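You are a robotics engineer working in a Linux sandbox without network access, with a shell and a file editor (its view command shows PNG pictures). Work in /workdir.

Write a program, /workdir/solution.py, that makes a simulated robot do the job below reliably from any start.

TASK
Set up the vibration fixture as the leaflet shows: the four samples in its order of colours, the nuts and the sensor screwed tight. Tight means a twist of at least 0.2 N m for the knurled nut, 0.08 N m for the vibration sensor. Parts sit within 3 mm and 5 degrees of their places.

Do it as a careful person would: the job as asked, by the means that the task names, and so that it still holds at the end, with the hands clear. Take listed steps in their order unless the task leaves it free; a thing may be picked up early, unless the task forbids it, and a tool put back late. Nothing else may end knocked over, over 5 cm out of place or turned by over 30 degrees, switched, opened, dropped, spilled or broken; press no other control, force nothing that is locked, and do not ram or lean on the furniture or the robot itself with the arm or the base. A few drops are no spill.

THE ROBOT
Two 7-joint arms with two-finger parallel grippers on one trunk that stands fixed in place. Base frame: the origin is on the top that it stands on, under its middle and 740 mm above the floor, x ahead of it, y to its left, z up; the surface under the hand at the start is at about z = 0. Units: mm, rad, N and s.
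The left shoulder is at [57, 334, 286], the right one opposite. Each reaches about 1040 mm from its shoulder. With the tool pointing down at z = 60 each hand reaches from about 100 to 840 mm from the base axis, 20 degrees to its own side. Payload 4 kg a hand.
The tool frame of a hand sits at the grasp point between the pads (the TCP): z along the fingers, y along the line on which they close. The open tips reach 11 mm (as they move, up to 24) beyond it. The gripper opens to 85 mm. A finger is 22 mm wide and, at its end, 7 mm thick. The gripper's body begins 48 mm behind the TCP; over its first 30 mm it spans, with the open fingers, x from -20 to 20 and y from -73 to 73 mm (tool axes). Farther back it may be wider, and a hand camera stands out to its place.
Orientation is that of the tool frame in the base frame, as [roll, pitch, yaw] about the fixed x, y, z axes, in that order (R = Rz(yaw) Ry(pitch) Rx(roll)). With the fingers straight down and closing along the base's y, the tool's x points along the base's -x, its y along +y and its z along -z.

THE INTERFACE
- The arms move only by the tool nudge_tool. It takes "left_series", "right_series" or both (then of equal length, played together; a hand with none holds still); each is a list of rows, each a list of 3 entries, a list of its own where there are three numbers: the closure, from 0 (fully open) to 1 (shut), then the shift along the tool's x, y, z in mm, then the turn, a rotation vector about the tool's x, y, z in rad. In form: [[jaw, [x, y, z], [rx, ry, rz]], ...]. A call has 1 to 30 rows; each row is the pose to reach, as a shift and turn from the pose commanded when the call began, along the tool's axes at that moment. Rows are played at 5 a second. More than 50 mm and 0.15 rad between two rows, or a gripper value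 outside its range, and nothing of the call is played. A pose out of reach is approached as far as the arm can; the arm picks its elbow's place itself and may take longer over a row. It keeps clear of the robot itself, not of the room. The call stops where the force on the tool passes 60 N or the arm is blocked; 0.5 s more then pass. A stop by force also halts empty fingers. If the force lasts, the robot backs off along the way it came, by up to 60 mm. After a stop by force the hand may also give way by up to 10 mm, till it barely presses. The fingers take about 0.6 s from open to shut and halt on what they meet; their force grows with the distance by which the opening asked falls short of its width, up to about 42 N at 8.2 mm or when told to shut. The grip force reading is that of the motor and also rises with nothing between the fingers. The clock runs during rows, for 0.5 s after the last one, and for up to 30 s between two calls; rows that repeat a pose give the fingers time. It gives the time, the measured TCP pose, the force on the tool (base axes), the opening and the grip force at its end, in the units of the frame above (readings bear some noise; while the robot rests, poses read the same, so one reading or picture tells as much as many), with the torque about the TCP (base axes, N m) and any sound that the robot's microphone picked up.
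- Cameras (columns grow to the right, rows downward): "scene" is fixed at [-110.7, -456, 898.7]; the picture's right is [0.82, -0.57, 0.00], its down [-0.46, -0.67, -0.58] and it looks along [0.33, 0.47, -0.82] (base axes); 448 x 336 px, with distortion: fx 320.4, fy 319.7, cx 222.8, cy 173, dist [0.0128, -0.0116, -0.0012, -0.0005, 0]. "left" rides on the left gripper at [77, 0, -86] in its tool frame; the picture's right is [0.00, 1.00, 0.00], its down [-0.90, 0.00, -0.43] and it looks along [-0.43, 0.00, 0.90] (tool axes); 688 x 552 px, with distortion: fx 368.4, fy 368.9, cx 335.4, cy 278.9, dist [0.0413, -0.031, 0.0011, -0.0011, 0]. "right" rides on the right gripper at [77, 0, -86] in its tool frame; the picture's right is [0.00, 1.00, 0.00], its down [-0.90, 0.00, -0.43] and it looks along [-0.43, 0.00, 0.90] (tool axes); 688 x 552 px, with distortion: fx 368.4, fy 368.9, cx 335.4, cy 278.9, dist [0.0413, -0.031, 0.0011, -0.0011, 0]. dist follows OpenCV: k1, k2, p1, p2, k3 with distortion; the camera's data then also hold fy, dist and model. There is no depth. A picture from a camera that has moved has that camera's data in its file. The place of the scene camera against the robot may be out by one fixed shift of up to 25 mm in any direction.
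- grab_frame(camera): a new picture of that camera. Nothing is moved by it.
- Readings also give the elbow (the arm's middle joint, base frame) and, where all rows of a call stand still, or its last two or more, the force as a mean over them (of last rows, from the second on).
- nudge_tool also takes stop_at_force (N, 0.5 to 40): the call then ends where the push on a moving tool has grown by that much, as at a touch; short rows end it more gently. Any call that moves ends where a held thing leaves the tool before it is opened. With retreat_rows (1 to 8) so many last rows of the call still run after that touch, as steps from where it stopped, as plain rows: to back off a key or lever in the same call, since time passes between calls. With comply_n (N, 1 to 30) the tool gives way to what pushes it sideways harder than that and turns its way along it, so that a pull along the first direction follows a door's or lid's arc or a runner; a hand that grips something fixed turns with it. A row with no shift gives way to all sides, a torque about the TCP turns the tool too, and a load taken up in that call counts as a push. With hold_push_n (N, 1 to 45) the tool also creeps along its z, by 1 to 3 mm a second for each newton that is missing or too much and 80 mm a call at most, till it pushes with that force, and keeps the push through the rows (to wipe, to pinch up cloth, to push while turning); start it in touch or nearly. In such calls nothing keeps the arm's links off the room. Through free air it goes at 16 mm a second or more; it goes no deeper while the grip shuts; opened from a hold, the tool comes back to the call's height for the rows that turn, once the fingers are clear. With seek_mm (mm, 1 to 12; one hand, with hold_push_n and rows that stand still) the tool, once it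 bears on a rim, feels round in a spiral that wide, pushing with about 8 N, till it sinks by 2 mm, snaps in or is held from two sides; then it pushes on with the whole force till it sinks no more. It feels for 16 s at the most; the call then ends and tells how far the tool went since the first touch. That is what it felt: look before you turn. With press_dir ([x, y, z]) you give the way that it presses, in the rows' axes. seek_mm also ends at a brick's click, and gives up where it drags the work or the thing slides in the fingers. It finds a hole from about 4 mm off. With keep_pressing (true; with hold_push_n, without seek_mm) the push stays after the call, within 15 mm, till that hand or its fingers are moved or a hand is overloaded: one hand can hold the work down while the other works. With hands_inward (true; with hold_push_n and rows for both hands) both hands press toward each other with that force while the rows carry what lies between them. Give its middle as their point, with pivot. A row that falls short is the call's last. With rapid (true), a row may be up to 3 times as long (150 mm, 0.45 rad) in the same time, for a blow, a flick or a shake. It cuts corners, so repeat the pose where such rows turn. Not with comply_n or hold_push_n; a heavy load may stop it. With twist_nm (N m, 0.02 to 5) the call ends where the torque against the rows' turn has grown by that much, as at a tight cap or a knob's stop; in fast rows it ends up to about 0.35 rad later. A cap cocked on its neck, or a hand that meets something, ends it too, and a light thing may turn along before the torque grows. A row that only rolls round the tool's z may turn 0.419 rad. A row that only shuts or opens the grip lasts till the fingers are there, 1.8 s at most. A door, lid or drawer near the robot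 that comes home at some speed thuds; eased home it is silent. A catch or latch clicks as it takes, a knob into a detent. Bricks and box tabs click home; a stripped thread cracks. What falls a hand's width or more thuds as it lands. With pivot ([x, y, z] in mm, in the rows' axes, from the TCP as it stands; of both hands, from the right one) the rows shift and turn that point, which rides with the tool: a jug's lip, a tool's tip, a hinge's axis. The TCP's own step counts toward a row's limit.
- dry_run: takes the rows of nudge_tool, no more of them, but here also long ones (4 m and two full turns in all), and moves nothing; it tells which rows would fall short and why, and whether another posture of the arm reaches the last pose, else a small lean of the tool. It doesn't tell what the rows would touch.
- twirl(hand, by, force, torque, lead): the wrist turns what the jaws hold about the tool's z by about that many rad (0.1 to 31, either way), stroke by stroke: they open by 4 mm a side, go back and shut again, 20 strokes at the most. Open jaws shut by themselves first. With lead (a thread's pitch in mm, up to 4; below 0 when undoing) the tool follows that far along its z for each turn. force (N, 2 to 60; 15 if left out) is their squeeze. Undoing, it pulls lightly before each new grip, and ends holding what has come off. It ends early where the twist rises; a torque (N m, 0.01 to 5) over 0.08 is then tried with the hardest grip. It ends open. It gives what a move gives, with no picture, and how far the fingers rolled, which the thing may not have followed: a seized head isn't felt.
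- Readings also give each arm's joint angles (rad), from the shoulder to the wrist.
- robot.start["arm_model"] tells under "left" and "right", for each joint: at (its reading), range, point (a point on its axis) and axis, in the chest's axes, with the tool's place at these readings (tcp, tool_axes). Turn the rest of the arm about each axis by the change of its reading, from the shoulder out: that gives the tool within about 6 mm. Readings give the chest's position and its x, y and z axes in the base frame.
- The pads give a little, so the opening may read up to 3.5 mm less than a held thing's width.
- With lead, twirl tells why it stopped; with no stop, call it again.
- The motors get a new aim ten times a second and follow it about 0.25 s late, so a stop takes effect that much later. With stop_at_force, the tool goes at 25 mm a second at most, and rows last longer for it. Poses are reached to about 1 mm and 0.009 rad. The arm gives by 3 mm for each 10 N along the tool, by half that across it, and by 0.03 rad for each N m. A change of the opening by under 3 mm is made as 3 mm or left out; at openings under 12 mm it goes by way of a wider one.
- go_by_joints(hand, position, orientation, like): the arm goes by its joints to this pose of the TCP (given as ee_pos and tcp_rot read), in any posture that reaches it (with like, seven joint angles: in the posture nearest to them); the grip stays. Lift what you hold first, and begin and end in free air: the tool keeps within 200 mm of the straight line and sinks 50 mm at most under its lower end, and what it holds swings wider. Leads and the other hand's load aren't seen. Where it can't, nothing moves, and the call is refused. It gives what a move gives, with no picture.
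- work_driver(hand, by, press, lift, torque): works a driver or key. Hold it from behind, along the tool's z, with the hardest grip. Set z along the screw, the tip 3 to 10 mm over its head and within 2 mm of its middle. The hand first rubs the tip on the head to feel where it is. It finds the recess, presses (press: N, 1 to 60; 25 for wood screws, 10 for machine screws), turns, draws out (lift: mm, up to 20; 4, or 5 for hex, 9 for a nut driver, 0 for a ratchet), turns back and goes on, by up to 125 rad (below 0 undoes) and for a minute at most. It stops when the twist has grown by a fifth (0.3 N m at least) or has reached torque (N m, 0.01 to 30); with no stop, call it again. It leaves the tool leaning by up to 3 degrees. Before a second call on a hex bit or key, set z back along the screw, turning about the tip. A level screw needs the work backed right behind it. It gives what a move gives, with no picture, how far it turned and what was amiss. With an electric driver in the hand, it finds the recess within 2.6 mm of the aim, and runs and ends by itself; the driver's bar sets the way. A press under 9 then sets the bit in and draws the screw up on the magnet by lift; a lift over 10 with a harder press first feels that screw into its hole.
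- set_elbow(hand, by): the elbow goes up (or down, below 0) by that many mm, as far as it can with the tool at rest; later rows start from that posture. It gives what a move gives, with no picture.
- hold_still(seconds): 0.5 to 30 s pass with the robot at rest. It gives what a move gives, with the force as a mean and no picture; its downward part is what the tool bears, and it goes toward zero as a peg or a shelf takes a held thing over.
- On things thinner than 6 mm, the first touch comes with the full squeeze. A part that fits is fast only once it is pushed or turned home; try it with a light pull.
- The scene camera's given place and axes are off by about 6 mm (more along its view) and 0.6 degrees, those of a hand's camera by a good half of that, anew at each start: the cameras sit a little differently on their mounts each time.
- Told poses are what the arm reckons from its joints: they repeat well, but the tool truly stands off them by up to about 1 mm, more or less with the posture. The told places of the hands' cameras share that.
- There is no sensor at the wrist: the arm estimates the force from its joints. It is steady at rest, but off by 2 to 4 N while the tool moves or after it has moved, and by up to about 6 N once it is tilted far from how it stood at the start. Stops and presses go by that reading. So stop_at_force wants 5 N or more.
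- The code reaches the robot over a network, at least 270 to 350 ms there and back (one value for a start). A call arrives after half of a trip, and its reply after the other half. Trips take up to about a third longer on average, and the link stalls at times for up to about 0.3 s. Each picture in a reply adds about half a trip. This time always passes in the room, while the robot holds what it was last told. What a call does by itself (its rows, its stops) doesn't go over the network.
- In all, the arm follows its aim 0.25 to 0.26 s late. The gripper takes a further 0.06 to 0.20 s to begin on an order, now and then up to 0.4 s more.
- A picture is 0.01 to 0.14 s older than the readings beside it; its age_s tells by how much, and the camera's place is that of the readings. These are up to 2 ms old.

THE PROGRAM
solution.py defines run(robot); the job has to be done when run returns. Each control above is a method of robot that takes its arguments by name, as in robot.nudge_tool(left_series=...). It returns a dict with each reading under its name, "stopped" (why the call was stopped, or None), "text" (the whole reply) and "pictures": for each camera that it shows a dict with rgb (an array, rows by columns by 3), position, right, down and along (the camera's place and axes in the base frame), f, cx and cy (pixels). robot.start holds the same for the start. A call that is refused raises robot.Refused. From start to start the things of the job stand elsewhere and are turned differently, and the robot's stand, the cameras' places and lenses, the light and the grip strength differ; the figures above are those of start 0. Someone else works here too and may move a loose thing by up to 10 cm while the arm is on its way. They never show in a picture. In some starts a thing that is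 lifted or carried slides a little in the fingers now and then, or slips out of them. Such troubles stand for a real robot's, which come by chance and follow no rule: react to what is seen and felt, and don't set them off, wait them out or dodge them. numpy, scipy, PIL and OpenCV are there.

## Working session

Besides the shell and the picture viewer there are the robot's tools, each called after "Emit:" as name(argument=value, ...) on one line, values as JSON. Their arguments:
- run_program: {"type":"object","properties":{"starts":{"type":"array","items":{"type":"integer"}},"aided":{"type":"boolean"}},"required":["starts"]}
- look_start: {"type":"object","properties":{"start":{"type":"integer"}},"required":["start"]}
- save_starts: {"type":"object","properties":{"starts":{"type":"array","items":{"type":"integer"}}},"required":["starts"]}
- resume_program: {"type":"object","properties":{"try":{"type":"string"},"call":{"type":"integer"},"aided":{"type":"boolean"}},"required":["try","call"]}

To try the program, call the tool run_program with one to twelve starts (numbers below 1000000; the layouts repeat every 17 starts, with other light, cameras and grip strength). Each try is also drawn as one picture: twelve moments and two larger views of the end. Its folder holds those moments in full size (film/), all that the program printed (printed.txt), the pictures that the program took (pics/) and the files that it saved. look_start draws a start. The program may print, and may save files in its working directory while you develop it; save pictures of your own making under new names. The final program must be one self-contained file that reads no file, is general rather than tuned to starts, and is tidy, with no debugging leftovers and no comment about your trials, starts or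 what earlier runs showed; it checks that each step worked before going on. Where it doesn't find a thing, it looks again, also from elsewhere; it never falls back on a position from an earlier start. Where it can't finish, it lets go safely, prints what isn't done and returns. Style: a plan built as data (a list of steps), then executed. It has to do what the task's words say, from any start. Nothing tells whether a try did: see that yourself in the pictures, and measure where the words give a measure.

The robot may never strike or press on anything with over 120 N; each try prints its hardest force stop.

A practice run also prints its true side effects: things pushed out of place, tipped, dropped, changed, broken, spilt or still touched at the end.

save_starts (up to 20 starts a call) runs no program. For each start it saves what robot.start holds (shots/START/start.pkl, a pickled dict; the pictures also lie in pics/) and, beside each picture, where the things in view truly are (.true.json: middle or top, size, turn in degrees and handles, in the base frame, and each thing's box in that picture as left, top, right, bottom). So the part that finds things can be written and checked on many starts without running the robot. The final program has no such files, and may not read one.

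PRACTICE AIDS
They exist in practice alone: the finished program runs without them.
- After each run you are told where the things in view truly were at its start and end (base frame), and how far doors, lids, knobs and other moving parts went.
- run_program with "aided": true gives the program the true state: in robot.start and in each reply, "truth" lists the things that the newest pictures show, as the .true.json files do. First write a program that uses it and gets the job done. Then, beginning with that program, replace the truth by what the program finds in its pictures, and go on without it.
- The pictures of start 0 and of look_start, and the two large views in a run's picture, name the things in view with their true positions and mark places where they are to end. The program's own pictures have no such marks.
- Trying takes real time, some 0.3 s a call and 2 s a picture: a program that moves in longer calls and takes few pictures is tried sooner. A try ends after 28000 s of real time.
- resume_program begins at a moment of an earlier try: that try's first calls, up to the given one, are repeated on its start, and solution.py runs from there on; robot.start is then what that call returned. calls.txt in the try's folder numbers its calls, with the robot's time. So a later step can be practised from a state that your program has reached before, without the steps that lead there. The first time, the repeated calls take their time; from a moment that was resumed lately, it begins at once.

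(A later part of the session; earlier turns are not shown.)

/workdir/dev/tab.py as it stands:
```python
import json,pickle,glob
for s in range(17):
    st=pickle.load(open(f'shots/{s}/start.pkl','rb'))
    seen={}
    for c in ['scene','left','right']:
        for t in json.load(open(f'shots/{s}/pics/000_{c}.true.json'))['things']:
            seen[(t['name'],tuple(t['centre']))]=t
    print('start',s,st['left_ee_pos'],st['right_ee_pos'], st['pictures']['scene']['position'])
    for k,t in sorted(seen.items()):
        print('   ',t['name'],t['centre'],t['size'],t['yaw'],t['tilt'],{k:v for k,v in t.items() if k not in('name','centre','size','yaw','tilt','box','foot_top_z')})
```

```bash
cd /workdir; cat dev/src/e_arm.py; cat dev/hooks.py dev/lib.py dev/mont.py
```

```text
# ---------------------------------------------------------------------------------------------
# Moving the arms
# ---------------------------------------------------------------------------------------------

SIGHT_LINE = np.array((-np.sin(0.28), 0, np.cos(0.28)))
HIGH = 430.0


class Arm:
    """One arm with its gripper and camera."""

    def __init__(self, cell, side):
        self.cell, self.side = cell, side
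        self.closure = 0.0
        self.mount = np.eye(4)
        self.load, self.hold = None, None
        self.rest = shift(215, 600 * SIDE[side], 480) @ pointing_down(2.0 * SIDE[side])

    def read(self, name):
        return np.array(self.cell.reading[f"{self.side}_{name}"])

    @property
    def tool(self):
        return frame(self.read("ee_pos"), Rotation.from_euler("xyz", self.read("tcp_rot")).as_rotvec())

    @property
    def opening(self):
        return float(self.read("grip_width"))

    @property
    def other(self):
        return self.cell.arms["right" if self.side == "left" else "left"]

    def links(self, at_rest=False):
        """The moving links as obstacles: as they stand, or as they would at rest."""
        tool = self.rest if at_rest else self.tool
        elbow = shoulder(self.side) + (0, 0, UPPER_ARM) if at_rest else self.read("elbow")
        wrist, palm, tips = apply(tool, [(0, 0, -WRIST_TO_TCP), (0, 0, -120), (0, 0, -50)])
        return [rod(shoulder(self.side), elbow, 55), rod(elbow, wrist, 50), rod(wrist, palm, 50), rod(palm, tips, 90)]

    def robot_around(self, at_rest=True):
        """The parts of the robot that this arm's hand has to keep clear of."""
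        return MAST + column("left") + column("right") + self.other.links(at_rest)

    def strain(self, tools, at_rest=True):
        around = MAST[2:] + column(self.other.side) + self.other.links(at_rest)
        return best_postures(self.side, tools, around)

    def balls(self):
        """The hand and what it holds, as balls in the tool frame."""
        centres, radii = hand_balls(min(self.opening, FULL_OPENING))
        if self.load is None:
            return centres, radii
        points = apply(self.hold, self.load.shape.skin)
        return np.vstack((centres, points)), np.r_[radii, np.full(len(points), 3.0)]

    # Rows

    def rows(self, poses):
        relative = inv(self.tool) @ poses
        rows, previous = [], np.zeros(3)
        for offset, turn in zip(origin(relative), turn_of(relative)):
            other_way = turn * (1 - 2 * PI / max(norm(turn), 1e-9))
            previous = min(turn, other_way, key=lambda choice: norm(choice - previous))
            rows.append([self.closure, offset.tolist(), previous.tolist()])
        return {f"{self.side}_series": rows}

    def reaches(self, poses):
        picked = np.unique(np.linspace(len(poses) - 1, 0, 30).round().astype(int))
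        return "would fall short" not in self.cell.call("dry_run", **self.rows(poses[picked]))["text"]

    def play(self, poses, **options):
        """Plays the poses and tells whether a touch that was asked for has ended them."""
        for first in range(0, len(poses), 22):
            reply = self.cell.call("nudge_tool", **self.rows(poses[first:first + 22]), **options)
            stopped = reply["stopped"] or ""
            if "as much as was asked" in stopped:
                return True
            if stopped:
                raise Trouble(f"the {self.side} arm {stopped}")
            if "out of reach" in reply["text"] and gap(self.tool, poses[:first + 22][-1])[0] > 3:
                raise Trouble(f"the {self.side} arm fell short")
        return False

    def line(self, *goals, step=30.0, **options):
        return self.play(glide(self.tool, *goals, step=step), **options)

    def set_opening(self, opening):
        self.closure = float(np.clip(1 - opening / FULL_OPENING, 0, 1))
        self.play(np.array([self.tool] * 3))

    # Routes

    def route_choices(self, goal):
        """Lists of stations to the goal: direct, over the top, and then by random detours."""
        start = station(self.tool)
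        short = station(goal, start[3])
        ends = [short, short - (0, 0, 0, np.copysign(2 * PI, short[3] - start[3]), 0, 0)]
        top = max(start[2], short[2])
        heights = [top] + [height for height in (150, 200, 270, 350, HIGH) if height > top + 20]

        def over(end, height, detour=None):
            rise, fall = np.r_[start[:2], height, start[3:]], np.r_[end[:2], height, end[3:]]
            middle = [] if detour is None else [np.r_[detour, height, (start[3:] + end[3:]) / 2]]
            return [start, rise, *middle, fall, end]

        yield [[start, end] for end in ends] + [over(end, height) for end in ends for height in heights]
        yield [over(end, height, (x, y)) for end in ends for height in heights[:4]
               for x, y in ((240, 0), (330, 0), (340, 220), (340, -220))]
        for spread in (1, 1, 2, 2, 3, 3):
            detours = []
            for end in ends * 20:
                shares = np.sort(RANDOM.random((2, 1)), axis=0)
                scatter = RANDOM.normal(0, spread, (2, 6)) * (70, 70, 50, 0.3, 0.12, 0.12) + (30, 0, 60, 0, 0, 0)
                detours.append([start, *(start + shares * (end - start) + scatter), end])
            yield detours

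    def routes(self, goal):
        """Clear ways to the goal, the easiest first."""
        centres, radii = self.balls()
        things = self.cell.obstacles() + self.robot_around(at_rest=False)
        ends = apply(np.array([self.tool, goal]), centres)
        room_wanted = min(20.0, clearance(ends, radii, things).min() - 2)
        height_wanted = min(60.0, (ends[..., 2] - radii).min() - 2)
        for choices in self.route_choices(goal):
            rated = []
            for stations in choices:
                poses = through(stations, 30.0 if self.load else 45.0)
                balls = apply(through(stations, 15.0), centres)
                if (balls[..., 2] - radii).min() < height_wanted:
                    continue
                strain, joints = self.strain(poses, at_rest=False)
                roll = np.r_[self.read("joint angles")[6], joints[:, 6]]
                awkward = np.isinf(strain)
                if (np.abs(np.diff(roll[np.r_[True, ~awkward]])) > 4.5).any() or awkward.sum() > 4:
                    continue
                if clearance(balls, radii, things).min() >= room_wanted:
                    rated.append((len(poses) + 2 * np.minimum(strain, 8).sum(), poses))
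            yield from (poses for _, poses in sorted(rated, key=lambda pair: pair[0])[:3])

    def follow_route(self, goal, onward):
        for poses in itertools.islice(self.routes(goal), 8):
            if self.reaches(np.concatenate((poses, glide(goal, *onward))) if onward else poses):
                self.play(poses)
                return True
        return False

    def swing_to(self, goal):
        """Goes by the joints, high above everything, into the easiest posture for this pose."""
        strain, joints = self.strain(goal[None], at_rest=False)
        self.cell.call("go_by_joints", hand=self.side, position=origin(goal).tolist(), like=joints[0].tolist(),
                       orientation=Rotation.from_matrix(goal[:3, :3]).as_euler("xyz").tolist())

    def travel(self, goal, *onward):
        """Brings the tool to the goal, in a posture from which it reaches the onward poses too."""
        if self.follow_route(goal, onward):
            return
        if origin(self.tool)[2] < HIGH - 40:
            above = moved_to(pointing_down(station(self.tool)[3]), (330, 180 * SIDE[self.side], HIGH))
            if not any(self.follow_route(way, ()) for way in (shift(z=HIGH - origin(self.tool)[2]) @ self.tool, above)):
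                raise Trouble(f"the {self.side} hand finds no way up")
        self.swing_to(shift(330, 200 * SIDE[self.side], HIGH + 40) @ pointing_down(1.7 * SIDE[self.side]))
        if not self.follow_route(goal, onward):
            raise Trouble(f"the {self.side} hand finds no way to {origin(goal).round()}")

    def park(self):
        if gap(self.tool, self.rest)[0] > 20:
            self.travel(self.rest)

    # Looking

    def view_choices(self, point, distance, lowest=0.0):
        """Tool poses from which the camera sees the point, and what each of them costs."""
        turns = np.array([pointing_down(yaw, pitch, roll) for yaw in np.arange(12) * PI / 6
                          for pitch in (-0.55, -0.28, 0, 0.3, 0.6) for roll in (-0.4, 0, 0.4)])
        sight = turns[:, :3, :3] @ SIGHT_LINE
        eyes = point - distance * sight
        tools = frame(eyes - turns[:, :3, :3] @ CAMERA_AT) @ turns
        centres, radii = self.balls()
        balls = apply(tools, centres)
        around = self.robot_around()
        cost = self.strain(tools)[0] + 6 * (1 + sight[:, 2]) + 3 * (1 + turns[:, 2, 2])
        cost += 0.3 * norm(turn_of(inv(self.tool) @ tools), axis=1)
        for corner in ((0, 0, 0), (25, 25, 0), (25, -25, 0), (-25, 25, 0), (-25, -25, 0)):
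            cost += 2.0 * hidden(point + corner + (0, 0, 5), eyes, around + self.cell.screens())
        cost[clearance(balls, radii, around + self.cell.obstacles()) < 20] = np.inf
        cost[(balls[..., 2] - radii).min(1) < max(lowest, 45)] = np.inf
        return tools, cost


import time,pickle
np.set_printoptions(precision=2,suppress=True,linewidth=200)
LOG=open('log.txt','w')
def log(*a): print(*a,file=LOG,flush=True)
import glob,pickle,sys,json,time
for f in sorted(glob.glob('/workdir/dev/src/[a-d]*.py')): exec(compile(open(f).read(),f,'exec'))
from PIL import Image,ImageDraw
np.set_printoptions(precision=2,suppress=True,linewidth=200)
class A:
    def __init__(s,side,m=np.zeros(6)): s.side=side; s.mount=frame(m[:3],m[3:6]); s.table_colour=None
def mkview(p,arms,screens=[]):
    h=p['hand'];r=p['reading']
    v=View(p,arms[h],frame(r[h+'_ee_pos'],Rotation.from_euler('xyz',r[h+'_tcp_rot']).as_rotvec()),r[h+'_grip_width'],screens); v.tag=p.get('tag'); return v
def overlay(v,shape,pose,size=480,pad=1.15,gamma=1,centre=None,half=None,draw=True,text=''):
    pts,_=shape.outline(apply(inv(pose),[v.eye])[0]); pts=apply(pose,pts); u=v.project(pts); ok=v.shows(pts)
    c=(u.min(0)+u.max(0))/2 if centre is None else v.project(np.array(centre,float)); h=int(max(np.ptp(u,axis=0))/2*pad)+3 if half is None else half
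    x0,y0=int(c[0])-h,int(c[1])-h; z=size/(2*h)
    im=Image.fromarray((255*(v.rgb/255.)**gamma).astype(np.uint8)).crop((x0,y0,x0+2*h,y0+2*h)).resize((size,size),Image.BICUBIC); d=ImageDraw.Draw(im)
    if draw:
        for x,y in (u[ok]-[x0,y0]+.5)*z: d.ellipse((x-1,y-1,x+1,y+1),fill=(255,0,255))
    d.text((3,3),text,fill=(255,0,0))
    return im
def sheet(ims,out,cols):
    w,h=ims[0].size; W=Image.new('RGB',(w*cols,h*((len(ims)+cols-1)//cols)))
    for i,im in enumerate(ims): W.paste(im,((i%cols)*w,(i//cols)*h))
    W.save(out)
import sys
from PIL import Image, ImageDraw
def mont(files,out,cols=3,rot=True,scale=1.0):
    ims=[Image.open(f).convert('RGB') for f in files]
    w=int(688*scale);h=int(552*scale)
    W=Image.new('RGB',(w*cols,h*((len(ims)+cols-1)//cols)))
    for i,(f,im) in enumerate(zip(files,ims)):
        if rot and 'scene' not in f: im=im.rotate(180)
        im=im.resize((w,h),Image.LANCZOS)
        ImageDraw.Draw(im).text((4,4),f.split('/')[-1],fill=(255,0,255))
        W.paste(im,((i%cols)*w,(i//cols)*h))
    W.save(out)
if __name__=='__main__':
    import argparse
    a=argparse.ArgumentParser();a.add_argument('files',nargs='+');a.add_argument('-o',default='dev/m.png');a.add_argument('-c',type=int,default=3);a.add_argument('-s',type=float,default=1.0);a.add_argument('-n',action='store_true')
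    a=a.parse_args();mont(a.files,a.o,a.c,not a.n,a.s)
```

```bash
cd /workdir; cat solution.py | sed -n '/^class Cell/,$p'; cat dev/cal0.py; python3 dev/tab.py; ls shots/10 shots/10/pics; cat shots/10/pics/*left.true.json | head -c 2500
```

```text
class Cell:
    def __init__(s,robot):
        s.robot=robot; s.reading=robot.start; s.arms={h:Arm(s,h) for h in SIDE}; s.pics=[]; s.boxes=[]
        for t in robot.start['truth']:
            if t['name']=='leaflet': s.leaf=shift(*t['centre'][:2],0)@about(z=np.radians(t['yaw']+90))
        s.boxes=placed(s.leaf,[box((-60,-210,0),(100,210,265)),box((-100,-210,0),(100,210,90)),box((110,-700,0),(400,700,345)),box((-430,-280,0),(-200,50,85))])
    def call(s,name,**k):
        t=time.time(); r=getattr(s.robot,name)(**k)
        if 'time_s' in r: s.reading=r
        log(name,round(time.time()-t,1),r.get('time_s'),r['stopped'],r['text'][:200] if name=='dry_run' else '')
        return r
    def obstacles(s): return s.boxes
    def screens(s): return []
    def grab(s,h,tag):
        s.pics.append(dict(s.call('grab_frame',camera=h)['pictures'][h],hand=h,tag=tag,reading={k:v for k,v in s.reading.items() if k not in('pictures','truth')}))
def run(robot):
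    c=Cell(robot); L,R=c.arms['left'],c.arms['right']
    def view(a,t,yaw,pitch,d,tag,roll=0):
        T=pointing_down(yaw,pitch,roll); T=shift(*(np.array(t)-T[:3,:3]@(CAMERA_AT+d*SIGHT_LINE)))@T
        ce,ra=a.balls(); B=apply(T,ce)
        if np.isinf(a.strain(T[None])[0][0]) or clearance(B,ra,c.obstacles()+a.robot_around())<10 or (B[:,2]-ra).min()<25: print('skip',tag,yaw,pitch); return
        try: a.travel(T); c.grab(a.side,tag)
        except Trouble as e: print(tag,e)
    R.park(); a=L
    for yaw,p in((0,-.28),(1.57,.1),(3.1,-.28)): view(a,(275,50,18),yaw,p,270,'plate')
    view(a,(325,315,10),1.57,-.28,200,'saddle');view(a,(359,224,10),1.57,.5,210,'saddle');view(a,(366,379,10),1.57,.0,200,'bar')
    view(a,(408,137,8),0,-.28,170,'nut'); view(a,(408,137,8),0.5,.5,190,'nut')
    for t,n in(((214,94,18),'pins'),((209,0,25),'slot'),((267,-45,60),'stud')):
        for yaw,p in((0,-.28),(1.57,.4),(3.14,.5)): view(a,t,yaw,p,220,n)
    for yaw,p in((3.14,.6),(3.8,.5)): view(a,(0,0,60),yaw,p,380,'mast')
    view(a,(60,-330,100),-1.2,.6,420,'col'); view(a,(500,177,120),0,.3,420,'leaf');view(a,(540,387,120),-1.,.3,420,'leaf')
    L.park(); a=R
    for yaw,p in((0,-.28),(-1.57,.1),(-3.1,-.28)): view(a,(275,50,18),yaw,p,270,'plate')
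    for t,n in(([418,-101,14],'block'),([437,-180,9],'sensor'),([351,-282,13],'green'),([520,-281,31],'tag')):
        for yaw,p in((0,-.28),(-1.57,.3),(0,.45),(-3.1,.45)): view(a,t,yaw,p,175,n)
    view(a,(0,0,60),-4.4,.6,380,'mast'); view(a,(-20,0,60),1.57,.6,330,'mast')
    R.park()
    pickle.dump(c.pics,open('pics.pkl','wb'))
import pickle,cv2,numpy as np
from scipy.spatial.transform import Rotation as Rot
from scipy.optimize import least_squares
np.set_printoptions(precision=2,suppress=True,linewidth=200)
P=pickle.load(open('runs/004_start10/pics.pkl','rb'))
def cam(p,m):
    R=np.array([p['right'],p['down'],p['along']]).T
    return np.array(p['position'])+R@m[:3], R@Rot.from_rotvec(m[3:6]).as_matrix()
def proj(p,m,X):
    c,R=cam(p,m); Y=(np.atleast_2d(X)-c)@R; x=Y[:,0]/Y[:,2]; y=Y[:,1]/Y[:,2]
    k1,k2,p1,p2,k3=p['dist']; r2=x*x+y*y; k=1+k1*r2+k2*r2*r2
    return np.stack([p['f']*(x*k+2*p1*x*y+p2*(r2+2*x*x))+p['cx'],p['fy']*(y*k+p1*(r2+2*y*y)+2*p2*x*y)+p['cy']],1)
def dots(p):
    g=cv2.cvtColor(p['rgb'],cv2.COLOR_RGB2GRAY).astype(np.float32)
    bg=cv2.morphologyEx(cv2.GaussianBlur(g,(0,0),.8),cv2.MORPH_CLOSE,cv2.getStructuringElement(cv2.MORPH_ELLIPSE,(15,15)))
    d=1-g/(bg+1)
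    n,l,st,ce=cv2.connectedComponentsWithStats(((d>.25)&(bg>70)).astype(np.uint8))
    out=[]
    for i in range(1,n):
        x,y,w,h,a=st[i]
        if 5<a<120 and max(w,h)<14 and a>.55*w*h and x>2 and y>2:
            s=np.clip(d[y-2:y+h+2,x-2:x+w+2]-.1,0,1); yy,xx=np.mgrid[:s.shape[0],:s.shape[1]]
            out.append([x-2+(s*xx).sum()/s.sum(),y-2+(s*yy).sum()/s.sum()])
    return np.array(out)
def holes(q):
    H=np.array([[u,v*q[4],0] for u in(0,q[5]) for v in range(-4,5)])
    return H@Rot.from_euler('z',q[3]).as_matrix().T+q[:3]
res={}
for hand in('left','right'):
    V=[p for p in P if p['hand']==hand and p['tag']=='plate']
    D=[dots(p) for p in V]
    x=np.r_[np.zeros(6),299,51,18,0,25,-58.]
    if hand=="left": pass
    else: x[6:]=res['left'][6:]
    for gate in(14,10,5,2,1.5):
        M=[]
        for p,d in zip(V,D):
            u=proj(p,x[:6],holes(x[6:])); dd=np.linalg.norm(u[:,None]-d[None],axis=2); j=dd.argmin(1); ok=dd.min(1)<gate
            M.append((ok,d[j[ok]]))
        f=lambda x:np.concatenate([(proj(p,x[:6],holes(x[6:]))[ok]-d).ravel() for p,(ok,d) in zip(V,M)])
        s=least_squares(f,x,loss='soft_l1'); x=s.x
    print(hand,[m[0].sum() for m in M],'rms',np.sqrt((f(x)**2).mean()),x[:3],np.degrees(x[3:6]),x[6:9],np.degrees(x[9]),x[10:])
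    print([ (proj(p,x[:6],holes(x[6:]))[ok]-d).mean(0).round(2).tolist() for p,(ok,d) in zip(V,M) if ok.any()])
    res[hand]=x
pickle.dump(res,open('dev/cal0.pkl','wb'))
start 0 [405.8, 216.0, 361.1] [418.7, -189.3, 372.8] [-110.7 -456.   898.7]
    blue mated pair [392.0, -77.0, 13.0] [27.0, 114.0, 27.0] -78.0 0 {}
    clamp bar [255.0, 345.0, 6.0] [216.0, 22.0, 12.0] -175.0 0 {}
    clamp bar [261.0, 453.0, 6.0] [216.0, 22.0, 12.0] 21.0 0 {}
    green mated pair [212.0, -388.0, 13.0] [27.0, 114.0, 27.0] -180.0 0 {}
    knurled nut [154.0, 19.0, 8.0] [26.0, 26.0, 15.0] -65.0 0 {}
    knurled nut [166.0, -154.0, 8.0] [26.0, 26.0, 15.0] 117.0 0 {}
    knurled nut [259.0, -116.0, 8.0] [26.0, 26.0, 15.0] 171.0 0 {}
    knurled nut [434.0, 33.0, 8.0] [26.0, 26.0, 15.0] 129.0 0 {}
    leaflet [583.0, 151.0, 133.0] [420.0, 193.0, 265.0] -92.0 0 {}
    lot tag [294.0, -258.0, 31.0] [50.0, 3.0, 45.0] -103.0 0 {}
    red mated pair [502.0, -163.0, 13.0] [27.0, 114.0, 27.0] -161.0 0 {}
    sensor block [367.0, -256.0, 14.0] [46.0, 24.0, 27.0] 75.0 0 {}
    vee saddle [334.0, 217.0, 10.0] [216.0, 22.0, 20.0] -11.0 0 {}
    vee saddle [341.0, 291.0, 10.0] [216.0, 22.0, 20.0] -179.0 0 {}
    vibration sensor [394.0, -151.0, 9.0] [19.0, 22.0, 33.0] 163.0 92 {}
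    white mated pair [378.0, -377.0, 13.0] [27.0, 114.0, 27.0] 162.0 0 {}
start 1 [405.2, 217.2, 358.7] [502.1, -207.8, 277.9] [-493.6 1071.9 1277.8]
    blue mated pair [425.0, -198.0, 13.0] [27.0, 114.0, 27.0] 176.0 0 {}
    clamp bar [288.0, 352.0, 6.0] [216.0, 22.0, 12.0] -2.0 0 {}
    clamp bar [324.0, 446.0, 6.0] [216.0, 22.0, 12.0] 5.0 0 {}
    green mated pair [315.0, -162.0, 13.0] [27.0, 114.0, 27.0] -31.0 0 {}
    knurled nut [135.0, -257.0, 8.0] [26.0, 26.0, 15.0] -113.0 0 {}
    knurled nut [141.0, -349.0, 8.0] [26.0, 26.0, 15.0] -98.0 0 {}
    knurled nut [146.0, -110.0, 8.0] [26.0, 26.0, 15.0] -84.0 0 {}
    knurled nut [433.0, -48.0, 8.0] [26.0, 26.0, 15.0] -55.0 0 {}
    lot tag [447.0, -319.0, 31.0] [50.0, 3.0, 45.0] -82.0 0 {}
    red mated pair [377.0, -396.0, 13.0] [27.0, 114.0, 27.0] 85.0 0 {}
    sensor block [29.0, -188.0, 14.0] [46.0, 24.0, 27.0] 172.0 0 {}
    tag holder [447.0, -319.0, 12.0] [68.0, 36.0, 23.0] -82.0 0 {}
    vee saddle [241.0, 301.0, 10.0] [216.0, 22.0, 20.0] -1.0 0 {}
    vee saddle [274.0, 233.0, 10.0] [216.0, 22.0, 20.0] -15.0 0 {}
    vibration sensor [100.0, 4.0, 9.0] [19.0, 22.0, 33.0] -113.0 92 {}
    white mated pair [310.0, -322.0, 13.0] [27.0, 114.0, 27.0] -86.0 0 {}
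start 2 [459.9, -4.6, 376.0] [64.5, -801.3, 287.4] [-344.2  499.5 1171.7]
    blue mated pair [356.0, -337.0, 13.0] [27.0, 114.0, 27.0] -99.0 0 {}
    clamp bar [80.0, 195.0, 6.0] [216.0, 22.0, 12.0] -38.0 0 {}
    clamp bar [170.0, 84.0, 6.0] [216.0, 22.0, 12.0] 2.0 0 {}
    green mated pair [440.0, -580.0, 13.0] [27.0, 114.0, 27.0] 158.0 0 {}
    knurled nut [91.0, -199.0, 8.0] [26.0, 26.0, 15.0] 92.0 0 {}
    knurled nut [103.0, -95.0, 8.0] [26.0, 26.0, 15.0] 147.0 0 {}
    knurled nut [114.0, -580.0, 8.0] [26.0, 26.0, 15.0] -1.0 0 {}
    leaflet [537.0, -54.0, 133.0] [420.0, 193.0, 265.0] -88.0 0 {}
    lot tag [354.0, -480.0, 31.0] [50.0, 3.0, 45.0] -106.0 0 {}
    red mated pair [181.0, -498.0, 13.0] [27.0, 114.0, 27.0] -113.0 0 {}
    sensor block [343.0, -573.0, 14.0] [46.0, 24.0, 27.0] -108.0 0 {}
    vee saddle [310.0, -11.0, 10.0] [216.0, 22.0, 20.0] -5.0 0 {}
    vee saddle [345.0, -167.0, 10.0] [216.0, 22.0, 20.0] -92.0 0 {}
    vibration sensor [6.0, -489.0, 9.0] [19.0, 22.0, 33.0] 136.0 92 {}
    white mated pair [215.0, -633.0, 13.0] [27.0, 114.0, 27.0] 35.0 0 {}
start 3 [419.8, 187.6, 337.3] [426.9, -171.9, 369.8] [-289.3 -580.   882.3]
    blue mated pair [147.0, 44.0, 13.0] [27.0, 114.0, 27.0] 46.0 0 {}
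    clamp bar [241.0, 361.0, 6.0] [216.0, 22.0, 12.0] -8.0 0 {}
    clamp bar [409.0, 475.0, 6.0] [216.0, 22.0, 12.0] 153.0 0 {}
    green mated pair [174.0, -176.0, 13.0] [27.0, 114.0, 27.0] 170.0 0 {}
    knurled nut [326.0, -151.0, 8.0] [26.0, 26.0, 15.0] 20.0 0 {}
    knurled nut [332.0, -282.0, 8.0] [26.0, 26.0, 15.0] 18.0 0 {}
    knurled nut [366.0, -211.0, 8.0] [26.0, 26.0, 15.0] -106.0 0 {}
    knurled nut [424.0, -65.0, 8.0] [26.0, 26.0, 15.0] 10.0 0 {}
    leaflet [577.0, 117.0, 133.0] [420.0, 193.0, 265.0] -90.0 0 {}
    lot tag [379.0, -353.0, 31.0] [50.0, 3.0, 45.0] -82.0 0 {}
    red mated pair [189.0, -363.0, 13.0] [27.0, 114.0, 27.0] 72.0 0 {}
    sensor block [436.0, -205.0, 14.0] [46.0, 24.0, 27.0] 31.0 0 {}
    vee saddle [197.0, 234.0, 10.0] [216.0, 22.0, 20.0] 11.0 0 {}
    vee saddle [394.0, 171.0, 10.0] [216.0, 22.0, 20.0] -80.0 0 {}
    vibration sensor [321.0, -85.0, 9.0] [19.0, 22.0, 33.0] 30.0 92 {}
    white mated pair [24.0, -171.0, 13.0] [27.0, 114.0, 27.0] 62.0 0 {}
start 4 [447.6, 104.5, 290.3] [395.3, -235.2, 375.9] [-358.2 -711.1 1002.7]
    blue mated pair [23.0, -165.0, 13.0] [27.0, 114.0, 27.0] 162.0 0 {}
    clamp bar [209.0, 484.0, 6.0] [216.0, 22.0, 12.0] -43.0 0 {}
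    clamp bar [250.0, 352.0, 6.0] [216.0, 22.0, 12.0] 7.0 0 {}
    green mated pair [258.0, -208.0, 13.0] [27.0, 114.0, 27.0] 90.0 0 {}
    knurled nut [124.0, -105.0, 8.0] [26.0, 26.0, 15.0] 58.0 0 {}
    knurled nut [154.0, -11.0, 8.0] [26.0, 26.0, 15.0] -4.0 0 {}
    knurled nut [253.0, -290.0, 8.0] [26.0, 26.0, 15.0] -53.0 0 {}
    knurled nut [330.0, -374.0, 8.0] [26.0, 26.0, 15.0] -165.0 0 {}
    leaflet [578.0, 182.0, 133.0] [420.0, 193.0, 265.0] -88.0 0 {}
    lot tag [367.0, -281.0, 31.0] [50.0, 3.0, 45.0] -61.0 0 {}
    red mated pair [552.0, -300.0, 13.0] [27.0, 114.0, 27.0] -30.0 0 {}
    sensor block [194.0, -291.0, 14.0] [46.0, 24.0, 27.0] -64.0 0 {}
    vee saddle [297.0, 284.0, 10.0] [216.0, 22.0, 20.0] 0.0 0 {}
    vee saddle [417.0, 59.0, 10.0] [216.0, 22.0, 20.0] 79.0 0 {}
    vibration sensor [322.0, -93.0, 9.0] [19.0, 22.0, 33.0] 75.0 92 {}
    white mated pair [449.0, -182.0, 13.0] [27.0, 114.0, 27.0] 11.0 0 {}
start 5 [399.9, 227.1, 360.8] [502.3, -206.6, 280.1] [-625.4 1121.1 1138.4]
    blue mated pair [33.0, -177.0, 13.0] [27.0, 114.0, 27.0] -40.0 0 {}
    clamp bar [229.0, 444.0, 6.0] [216.0, 22.0, 12.0] -165.0 0 {}
    clamp bar [321.0, 346.0, 6.0] [216.0, 22.0, 12.0] -1.0 0 {}
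    green mated pair [381.0, -395.0, 13.0] [27.0, 114.0, 27.0] -72.0 0 {}
    knurled nut [77.0, -25.0, 8.0] [26.0, 26.0, 15.0] -83.0 0 {}
    knurled nut [116.0, 36.0, 8.0] [26.0, 26.0, 15.0] 28.0 0 {}
    knurled nut [253.0, -315.0, 8.0] [26.0, 26.0, 15.0] 115.0 0 {}
    knurled nut [406.0, -92.0, 8.0] [26.0, 26.0, 15.0] 107.0 0 {}
    lot tag [390.0, -300.0, 31.0] [50.0, 3.0, 45.0] -80.0 0 {}
    red mated pair [277.0, -201.0, 13.0] [27.0, 114.0, 27.0] -16.0 0 {}
    sensor block [405.0, 136.0, 14.0] [46.0, 24.0, 27.0] 154.0 0 {}
    tag holder [390.0, -300.0, 12.0] [68.0, 36.0, 23.0] -80.0 0 {}
    vee saddle [189.0, 212.0, 10.0] [216.0, 22.0, 20.0] 178.0 0 {}
    vee saddle [272.0, 285.0, 10.0] [216.0, 22.0, 20.0] -1.0 0 {}
    vibration sensor [136.0, -263.0, 9.0] [19.0, 22.0, 33.0] 55.0 92 {}
    white mated pair [482.0, -281.0, 13.0] [27.0, 114.0, 27.0] -176.0 0 {}
start 6 [519.7, 301.6, 267.3] [454.6, -72.1, 357.7] [-671.6  -61.3 1099.4]
    blue mated pair [151.0, 235.0, 13.0] [27.0, 114.0, 27.0] -131.0 0 {}
    clamp bar [488.0, 300.0, 6.0] [216.0, 22.0, 12.0] -25.0 0 {}
    clamp bar [708.0, 405.0, 6.0] [216.0, 22.0, 12.0] -57.0 0 {}
    green mated pair [-53.0, 120.0, 13.0] [27.0, 114.0, 27.0] 116.0 0 {}
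    knurled nut [20.0, 239.0, 8.0] [26.0, 26.0, 15.0] -173.0 0 {}
    knurled nut [106.0, 104.0, 8.0] [26.0, 26.0, 15.0] 130.0 0 {}
    knurled nut [280.0, -159.0, 8.0] [26.0, 26.0, 15.0] 133.0 0 {}
    leaflet [527.0, -46.0, 133.0] [420.0, 193.0, 265.0] -128.0 0 {}
    lot tag [123.0, -222.0, 31.0] [50.0, 3.0, 45.0] -154.0 0 {}
    red mated pair [-71.0, -182.0, 13.0] [27.0, 114.0, 27.0] 32.0 0 {}
    sensor block [353.0, 6.0, 14.0] [46.0, 24.0, 27.0] 28.0 0 {}
    vee saddle [396.0, 267.0, 10.0] [216.0, 22.0, 20.0] -51.0 0 {}
    vee saddle [671.0, 289.0, 10.0] [216.0, 22.0, 20.0] -32.0 0 {}
    vibration sensor [48.0, -137.0, 9.0] [19.0, 22.0, 33.0] -30.0 92 {}
    white mated pair [109.0, -65.0, 13.0] [27.0, 114.0, 27.0] 172.0 0 {}
start 7 [449.7, 96.2, 308.5] [474.1, -265.5, 347.2] [-391.6  649.7 1192.2]
    blue mated pair [214.0, -314.0, 13.0] [27.0, 114.0, 27.0] 142.0 0 {}
    clamp bar [286.0, 486.0, 6.0] [216.0, 22.0, 12.0] -161.0 0 {}
    clamp bar [327.0, 333.0, 6.0] [216.0, 22.0, 12.0] 0.0 0 {}
    green mated pair [355.0, -170.0, 13.0] [27.0, 114.0, 27.0] -75.0 0 {}
    knurled nut [-7.0, -259.0, 8.0] [26.0, 26.0, 15.0] -30.0 0 {}
    knurled nut [116.0, -60.0, 8.0] [26.0, 26.0, 15.0] -40.0 0 {}
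    knurled nut [401.0, -87.0, 8.0] [26.0, 26.0, 15.0] 100.0 0 {}
    knurled nut [404.0, -31.0, 8.0] [26.0, 26.0, 15.0] 132.0 0 {}
    leaflet [574.0, 142.0, 133.0] [420.0, 193.0, 265.0] -88.0 0 {}
    lot tag [337.0, -297.0, 31.0] [50.0, 3.0, 45.0] -63.0 0 {}
    red mated pair [252.0, -180.0, 13.0] [27.0, 114.0, 27.0] -11.0 0 {}
    sensor block [428.0, 115.0, 14.0] [46.0, 24.0, 27.0] 58.0 0 {}
    vee saddle [234.0, 208.0, 10.0] [216.0, 22.0, 20.0] -163.0 0 {}
    vee saddle [321.0, 293.0, 10.0] [216.0, 22.0, 20.0] 0.0 0 {}
    vibration sensor [406.0, -334.0, 9.0] [19.0, 22.0, 33.0] 137.0 92 {}
    white mated pair [280.0, -435.0, 13.0] [27.0, 114.0, 27.0] 97.0 0 {}
start 8 [427.3, 412.6, 373.4] [376.1, -1.7, 268.0] [-488.3 -505.3 1200.5]
    blue mated pair [324.0, -242.0, 13.0] [27.0, 114.0, 27.0] 164.0 0 {}
    clamp bar [258.0, 581.0, 6.0] [216.0, 22.0, 12.0] -13.0 0 {}
    clamp bar [281.0, 408.0, 6.0] [216.0, 22.0, 12.0] -3.0 0 {}
    green mated pair [211.0, -107.0, 13.0] [27.0, 114.0, 27.0] -77.0 0 {}
    knurled nut [136.0, -219.0, 8.0] [26.0, 26.0, 15.0] 114.0 0 {}
    knurled nut [355.0, 6.0, 8.0] [26.0, 26.0, 15.0] -103.0 0 {}
    knurled nut [361.0, 67.0, 8.0] [26.0, 26.0, 15.0] -178.0 0 {}
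    leaflet [524.0, 199.0, 133.0] [420.0, 193.0, 265.0] -91.0 0 {}
    lot tag [246.0, -227.0, 31.0] [50.0, 3.0, 45.0] -68.0 0 {}
    red mated pair [43.0, -130.0, 13.0] [27.0, 114.0, 27.0] -144.0 0 {}
    sensor block [371.0, 128.0, 14.0] [46.0, 24.0, 27.0] 160.0 0 {}
    tag holder [246.0, -227.0, 12.0] [68.0, 36.0, 23.0] -68.0 0 {}
    vee saddle [237.0, 268.0, 10.0] [216.0, 22.0, 20.0] 159.0 0 {}
    vee saddle [260.0, 341.0, 10.0] [216.0, 22.0, 20.0] 0.0 0 {}
    vibration sensor [276.0, -398.0, 9.0] [19.0, 22.0, 33.0] -86.0 92 {}
    white mated pair [177.0, -37.0, 13.0] [27.0, 114.0, 27.0] -93.0 0 {}
start 9 [489.8, 235.8, 303.8] [449.5, -96.9, 284.7] [-167.8  903.8 1187.9]
    blue mated pair [25.0, -256.0, 13.0] [27.0, 114.0, 27.0] -90.0 0 {}
    clamp bar [240.0, 355.0, 6.0] [216.0, 22.0, 12.0] -4.0 0 {}
    clamp bar [352.0, 498.0, 6.0] [216.0, 22.0, 12.0] -79.0 0 {}
    green mated pair [538.0, -132.0, 13.0] [27.0, 114.0, 27.0] 73.0 0 {}
    knurled nut [275.0, -141.0, 8.0] [26.0, 26.0, 15.0] 79.0 0 {}
    knurled nut [334.0, -271.0, 8.0] [26.0, 26.0, 15.0] 124.0 0 {}
    knurled nut [494.0, -218.0, 8.0] [26.0, 26.0, 15.0] -81.0 0 {}
    leaflet [547.0, 138.0, 133.0] [420.0, 193.0, 265.0] -88.0 0 {}
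    lot tag [398.0, -342.0, 31.0] [50.0, 3.0, 45.0] -89.0 0 {}
    red mated pair [107.0, -187.0, 13.0] [27.0, 114.0, 27.0] 119.0 0 {}
    sensor block [261.0, -261.0, 14.0] [46.0, 24.0, 27.0] -129.0 0 {}
    tag holder [398.0, -342.0, 12.0] [68.0, 36.0, 23.0] -89.0 0 {}
    vee saddle [297.0, 217.0, 10.0] [216.0, 22.0, 20.0] -8.0 0 {}
    vee saddle [314.0, 296.0, 10.0] [216.0, 22.0, 20.0] -3.0 0 {}
    vibration sensor [151.0, 25.0, 9.0] [19.0, 22.0, 33.0] -108.0 92 {}
    white mated pair [199.0, -365.0, 13.0] [27.0, 114.0, 27.0] -67.0 0 {}
start 10 [419.1, 188.3, 347.0] [423.9, -178.4, 329.6] [-146.8  190.8 1105.3]
    blue mated pair [324.0, -131.0, 13.0] [27.0, 114.0, 27.0] -66.0 0 {}
    clamp bar [191.0, 503.0, 6.0] [216.0, 22.0, 12.0] -39.0 0 {}
    clamp bar [366.0, 379.0, 6.0] [216.0, 22.0, 12.0] 174.0 0 {}
    green mated pair [351.0, -282.0, 13.0] [27.0, 114.0, 27.0] -177.0 0 {}
    knurled nut [152.0, -311.0, 8.0] [26.0, 26.0, 15.0] -156.0 0 {}
    knurled nut [157.0, -66.0, 8.0] [26.0, 26.0, 15.0] 15.0 0 {}
    knurled nut [363.0, -397.0, 8.0] [26.0, 26.0, 15.0] -39.0 0 {}
    knurled nut [408.0, 137.0, 8.0] [26.0, 26.0, 15.0] 82.0 0 {}
    leaflet [592.0, 177.0, 133.0] [420.0, 193.0, 265.0] -90.0 0 {}
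    lot tag [520.0, -281.0, 31.0] [50.0, 3.0, 45.0] -84.0 0 {}
    red mated pair [145.0, -432.0, 13.0] [27.0, 114.0, 27.0] -66.0 0 {}
    sensor block [418.0, -101.0, 14.0] [46.0, 24.0, 27.0] -103.0 0 {}
    vee saddle [325.0, 315.0, 10.0] [216.0, 22.0, 20.0] 3.0 0 {}
    vee saddle [359.0, 224.0, 10.0] [216.0, 22.0, 20.0] -172.0 0 {}
    vibration sensor [437.0, -180.0, 9.0] [19.0, 22.0, 33.0] 74.0 92 {}
    white mated pair [117.0, -169.0, 13.0] [27.0, 114.0, 27.0] -172.0 0 {}
start 11 [454.2, 72.0, 376.2] [438.0, -322.1, 291.5] [-250.2  538.   801.7]
    blue mated pair [132.0, 32.0, 13.0] [27.0, 114.0, 27.0] -4.0 0 {}
    clamp bar [274.0, 423.0, 6.0] [216.0, 22.0, 12.0] 161.0 0 {}
    clamp bar [424.0, 99.0, 6.0] [216.0, 22.0, 12.0] 87.0 0 {}
    green mated pair [293.0, -201.0, 13.0] [27.0, 114.0, 27.0] -22.0 0 {}
    knurled nut [70.0, -108.0, 8.0] [26.0, 26.0, 15.0] 132.0 0 {}
    knurled nut [205.0, -267.0, 8.0] [26.0, 26.0, 15.0] -105.0 0 {}
    knurled nut [404.0, -379.0, 8.0] [26.0, 26.0, 15.0] 67.0 0 {}
    leaflet [574.0, 130.0, 133.0] [420.0, 193.0, 265.0] -90.0 0 {}
    lot tag [450.0, -262.0, 31.0] [50.0, 3.0, 45.0] -111.0 0 {}
    red mated pair [410.0, -102.0, 13.0] [27.0, 114.0, 27.0] 3.0 0 {}
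    sensor block [180.0, -199.0, 14.0] [46.0, 24.0, 27.0] -152.0 0 {}
    tag holder [450.0, -262.0, 12.0] [68.0, 36.0, 23.0] -111.0 0 {}
    vee saddle [249.0, 236.0, 10.0] [216.0, 22.0, 20.0] 9.0 0 {}
    vee saddle [300.0, 309.0, 10.0] [216.0, 22.0, 20.0] 8.0 0 {}
    vibration sensor [197.0, -111.0, 9.0] [19.0, 22.0, 33.0] -173.0 92 {}
    white mated pair [228.0, -373.0, 13.0] [27.0, 114.0, 27.0] 35.0 0 {}
start 12 [400.8, 225.2, 307.9] [418.0, -192.3, 339.6] [-249.5  968.4  941. ]
    blue mated pair [88.0, 60.0, 13.0] [27.0, 114.0, 27.0] -3.0 0 {}
    clamp bar [269.0, 337.0, 6.0] [216.0, 22.0, 12.0] 0.0 0 {}
    clamp bar [336.0, 400.0, 6.0] [216.0, 22.0, 12.0] -1.0 0 {}
    green mated pair [275.0, -244.0, 13.0] [27.0, 114.0, 27.0] -9.0 0 {}
    knurled nut [137.0, 20.0, 8.0] [26.0, 26.0, 15.0] 25.0 0 {}
    knurled nut [164.0, -207.0, 8.0] [26.0, 26.0, 15.0] -37.0 0 {}
    knurled nut [216.0, -213.0, 8.0] [26.0, 26.0, 15.0] -104.0 0 {}
    knurled nut [341.0, -290.0, 8.0] [26.0, 26.0, 15.0] 14.0 0 {}
    leaflet [582.0, 202.0, 133.0] [420.0, 193.0, 265.0] -87.0 0 {}
    lot tag [416.0, -322.0, 31.0] [50.0, 3.0, 45.0] -84.0 0 {}
    red mated pair [539.0, -157.0, 13.0] [27.0, 114.0, 27.0] 72.0 0 {}
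    sensor block [316.0, -135.0, 14.0] [46.0, 24.0, 27.0] -149.0 0 {}
    vee saddle [317.0, 508.0, 10.0] [216.0, 22.0, 20.0] -17.0 0 {}
    vee saddle [340.0, 263.0, 10.0] [216.0, 22.0, 20.0] 13.0 0 {}
    vibration sensor [203.0, -374.0, 9.0] [19.0, 22.0, 33.0] 153.0 92 {}
    white mated pair [414.0, -66.0, 13.0] [27.0, 114.0, 27.0] 168.0 0 {}
start 13 [426.9, 170.4, 290.3] [425.6, -174.9, 336.3] [  21.1   43.4 1114.8]
    blue mated pair [210.0, -399.0, 13.0] [27.0, 114.0, 27.0] 54.0 0 {}
    clamp bar [244.0, 475.0, 6.0] [216.0, 22.0, 12.0] 17.0 0 {}
    clamp bar [333.0, 352.0, 6.0] [216.0, 22.0, 12.0] -4.0 0 {}
    green mated pair [484.0, -391.0, 13.0] [27.0, 114.0, 27.0] 55.0 0 {}
    knurled nut [147.0, -78.0, 8.0] [26.0, 26.0, 15.0] 142.0 0 {}
    knurled nut [236.0, -132.0, 8.0] [26.0, 26.0, 15.0] -50.0 0 {}
    knurled nut [394.0, -156.0, 8.0] [26.0, 26.0, 15.0] -119.0 0 {}
    knurled nut [399.0, -56.0, 8.0] [26.0, 26.0, 15.0] 55.0 0 {}
    leaflet [573.0, 136.0, 133.0] [420.0, 193.0, 265.0] -92.0 0 {}
    lot tag [392.0, -257.0, 31.0] [50.0, 3.0, 45.0] -96.0 0 {}
    red mated pair [469.0, -237.0, 13.0] [27.0, 114.0, 27.0] 169.0 0 {}
    sensor block [129.0, 6.0, 14.0] [46.0, 24.0, 27.0] -169.0 0 {}
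    vee saddle [226.0, 212.0, 10.0] [216.0, 22.0, 20.0] 180.0 0 {}
    vee saddle [241.0, 285.0, 10.0] [216.0, 22.0, 20.0] -10.0 0 {}
    vibration sensor [409.0, 173.0, 9.0] [19.0, 22.0, 33.0] 78.0 92 {}
    white mated pair [237.0, -275.0, 13.0] [27.0, 114.0, 27.0] 55.0 0 {}
start 14 [481.3, 252.7, 304.7] [438.2, -138.9, 339.9] [-192.6 -693.9 1205.6]
    blue mated pair [407.0, -39.0, 13.0] [27.0, 114.0, 27.0] 44.0 0 {}
    clamp bar [337.0, 372.0, 6.0] [216.0, 22.0, 12.0] 16.0 0 {}
    clamp bar [354.0, 516.0, 6.0] [216.0, 22.0, 12.0] -26.0 0 {}
    green mated pair [265.0, -120.0, 13.0] [27.0, 114.0, 27.0] -69.0 0 {}
    knurled nut [84.0, -49.0, 8.0] [26.0, 26.0, 15.0] -95.0 0 {}
    knurled nut [170.0, -141.0, 8.0] [26.0, 26.0, 15.0] -129.0 0 {}
    knurled nut [355.0, -149.0, 8.0] [26.0, 26.0, 15.0] 165.0 0 {}
    knurled nut [486.0, -193.0, 8.0] [26.0, 26.0, 15.0] -41.0 0 {}
    leaflet [584.0, 162.0, 133.0] [420.0, 193.0, 265.0] -91.0 0 {}
    lot tag [398.0, -229.0, 31.0] [50.0, 3.0, 45.0] -79.0 0 {}
    red mated pair [570.0, -319.0, 13.0] [27.0, 114.0, 27.0] 151.0 0 {}
    sensor block [211.0, -357.0, 14.0] [46.0, 24.0, 27.0] 176.0 0 {}
    vee saddle [335.0, 291.0, 10.0] [216.0, 22.0, 20.0] -1.0 0 {}
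    vee saddle [363.0, 185.0, 10.0] [216.0, 22.0, 20.0] 146.0 0 {}
    vibration sensor [-6.0, -202.0, 9.0] [19.0, 22.0, 33.0] 81.0 92 {}
    white mated pair [347.0, -412.0, 13.0] [27.0, 114.0, 27.0] 178.0 0 {}
start 15 [459.5, 8.1, 363.7] [494.7, -525.3, 288.5] [-297.3  519.2  782.8]
    blue mated pair [177.0, -446.0, 13.0] [27.0, 114.0, 27.0] 99.0 0 {}
    clamp bar [206.0, 180.0, 6.0] [216.0, 22.0, 12.0] 5.0 0 {}
    clamp bar [328.0, 249.0, 6.0] [216.0, 22.0, 12.0] 170.0 0 {}
    green mated pair [198.0, -350.0, 13.0] [27.0, 114.0, 27.0] -117.0 0 {}
    knurled nut [86.0, -111.0, 8.0] [26.0, 26.0, 15.0] -176.0 0 {}
    knurled nut [359.0, -267.0, 8.0] [26.0, 26.0, 15.0] -88.0 0 {}
    knurled nut [399.0, -362.0, 8.0] [26.0, 26.0, 15.0] -43.0 0 {}
    leaflet [492.0, -26.0, 133.0] [420.0, 193.0, 265.0] -91.0 0 {}
    lot tag [317.0, -446.0, 31.0] [50.0, 3.0, 45.0] -63.0 0 {}
    red mated pair [-5.0, -196.0, 13.0] [27.0, 114.0, 27.0] -124.0 0 {}
    sensor block [423.0, -301.0, 14.0] [46.0, 24.0, 27.0] 166.0 0 {}
    tag holder [317.0, -446.0, 12.0] [68.0, 36.0, 23.0] -63.0 0 {}
    vee saddle [260.0, 86.0, 10.0] [216.0, 22.0, 20.0] -9.0 0 {}
    vee saddle [304.0, 356.0, 10.0] [216.0, 22.0, 20.0] -156.0 0 {}
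    vibration sensor [-21.0, -330.0, 9.0] [19.0, 22.0, 33.0] -146.0 92 {}
    white mated pair [316.0, -573.0, 13.0] [27.0, 114.0, 27.0] -141.0 0 {}
start 16 [487.6, 238.9, 311.9] [363.5, -95.0, 344.7] [-507.5 -108.6  790.7]
    blue mated pair [-24.0, 104.0, 13.0] [27.0, 114.0, 27.0] 151.0 0 {}
    clamp bar [537.0, 311.0, 6.0] [216.0, 22.0, 12.0] -45.0 0 {}
    clamp bar [606.0, 350.0, 6.0] [216.0, 22.0, 12.0] -35.0 0 {}
    green mated pair [-76.0, -153.0, 13.0] [27.0, 114.0, 27.0] 36.0 0 {}
    knurled nut [30.0, -140.0, 8.0] [26.0, 26.0, 15.0] -15.0 0 {}
    knurled nut [238.0, -202.0, 8.0] [26.0, 26.0, 15.0] 151.0 0 {}
    knurled nut [441.0, 33.0, 8.0] [26.0, 26.0, 15.0] -76.0 0 {}
    leaflet [559.0, -57.0, 133.0] [420.0, 193.0, 265.0] -133.0 0 {}
    lot tag [152.0, -257.0, 31.0] [50.0, 3.0, 45.0] -127.0 0 {}
    red mated pair [231.0, -91.0, 13.0] [27.0, 114.0, 27.0] -132.0 0 {}
    sensor block [-101.0, -17.0, 14.0] [46.0, 24.0, 27.0] -39.0 0 {}
    tag holder [152.0, -257.0, 12.0] [68.0, 36.0, 23.0] -127.0 0 {}
    vee saddle [224.0, 272.0, 10.0] [216.0, 22.0, 20.0] 41.0 0 {}
    vee saddle [456.0, 290.0, 10.0] [216.0, 22.0, 20.0] -60.0 0 {}
    vibration sensor [307.0, -90.0, 9.0] [19.0, 22.0, 33.0] -61.0 92 {}
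    white mated pair [126.0, -143.0, 13.0] [27.0, 114.0, 27.0] -40.0 0 {}
shots/10:
pics
start.pkl

shots/10/pics:
000_left.json
000_left.png
000_left.true.json
000_right.json
000_right.png
000_right.true.json
000_scene.json
000_scene.png
000_scene.true.json
{"time_s": 0.0, "things": [{"name": "vee saddle", "centre": [359.0, 224.0, 10.0], "size": [216.0, 22.0, 20.0], "yaw": -172.0, "tilt": 0, "foot_top_z": [0.0, 20.0], "box": [346, -13, 389, 222]}, {"name": "clamp bar", "centre": [366.0, 379.0, 6.0], "size": [216.0, 22.0, 12.0], "yaw": 174.0, "tilt": 0, "foot_top_z": [0.0, 12.0], "box": [475, -3, 566, 225]}, {"name": "vee saddle", "centre": [325.0, 315.0, 10.0], "size": [216.0, 22.0, 20.0], "yaw": 3.0, "tilt": 0, "foot_top_z": [0.0, 20.0], "box": [440, -13, 485, 192]}, {"name": "clamp bar", "centre": [191.0, 503.0, 6.0], "size": [216.0, 22.0, 12.0], "yaw": -39.0, "tilt": 0, "foot_top_z": [0.0, 12.0], "box": [582, -11, 641, 33]}, {"name": "red mated pair", "centre": [145.0, -432.0, 13.0], "size": [27.0, 114.0, 27.0], "yaw": -66.0, "tilt": 0, "foot_top_z": [0.0, 27.0]}, {"name": "blue mated pair", "centre": [324.0, -131.0, 13.0], "size": [27.0, 114.0, 27.0], "yaw": -66.0, "tilt": 0, "foot_top_z": [0.0, 27.0], "box": [-30, 15, 61, 138]}, {"name": "white mated pair", "centre": [117.0, -169.0, 13.0], "size": [27.0, 114.0, 27.0], "yaw": -172.0, "tilt": 0, "foot_top_z": [0.0, 27.0]}, {"name": "green mated pair", "centre": [351.0, -282.0, 13.0], "size": [27.0, 114.0, 27.0], "yaw": -177.0, "tilt": 0, "foot_top_z": [0.0, 27.0]}, {"name": "sensor block", "centre": [418.0, -101.0, 14.0], "size": [46.0, 24.0, 27.0], "yaw": -103.0, "tilt": 0, "foot_top_z": [0.0, 27.0], "box": [46, 157, 103, 192]}, {"name": "lot tag", "centre": [520.0, -281.0, 31.0], "size": [50.0, 3.0, 45.0], "yaw": -84.0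, "tilt": 0, "foot_top_z": [8.0, 53.0]}, {"name": "knurled nut", "centre": [408.0, 137.0, 8.0], "size": [26.0, 26.0, 15.0], "yaw": 82.0, "tilt": 0, "foot_top_z": [0.0, 15.0], "box": [277, 153, 302, 179]}, {"name": "knurled nut", "centre": [157.0, -66.0, 8.0], "size": [26.0, 26.0, 15.0], "yaw": 15.0, "tilt": 0, "foot_top_z": [0.0, 15.0]}, {"name": "knurled nut", "centre": [152.0, -311.0, 8.0], "size": [26.0, 26.0, 15.0], "yaw": -156.0, "tilt": 0, "foot_top_z": [0.0, 15.0]}, {"name": "knurled nut", "centre": [363.0, -397.0, 8.0], "size": [26.0, 26.0, 15.0], "yaw": -39.0, "tilt": 0, "foot_top_z": [0.0, 15.0]}, {"name": "vibration sensor", "centre": [437.0, -180.0, 9.0], "size": [19.0, 22.0, 33.0], "yaw": 74.0, "tilt": 92, "foot_top_z": [-1.0, 19.0], "box": [-12, 179, 29, 202]}, {"name": "leaflet", "centre": [592.0, 177.0, 133.0], "size": [420.0, 193.0, 265.0], "yaw": -90.0, "tilt": 0, "foot_top_z": [0.0, 265.0], "box": [82, 240, 550, 543]}]}
```

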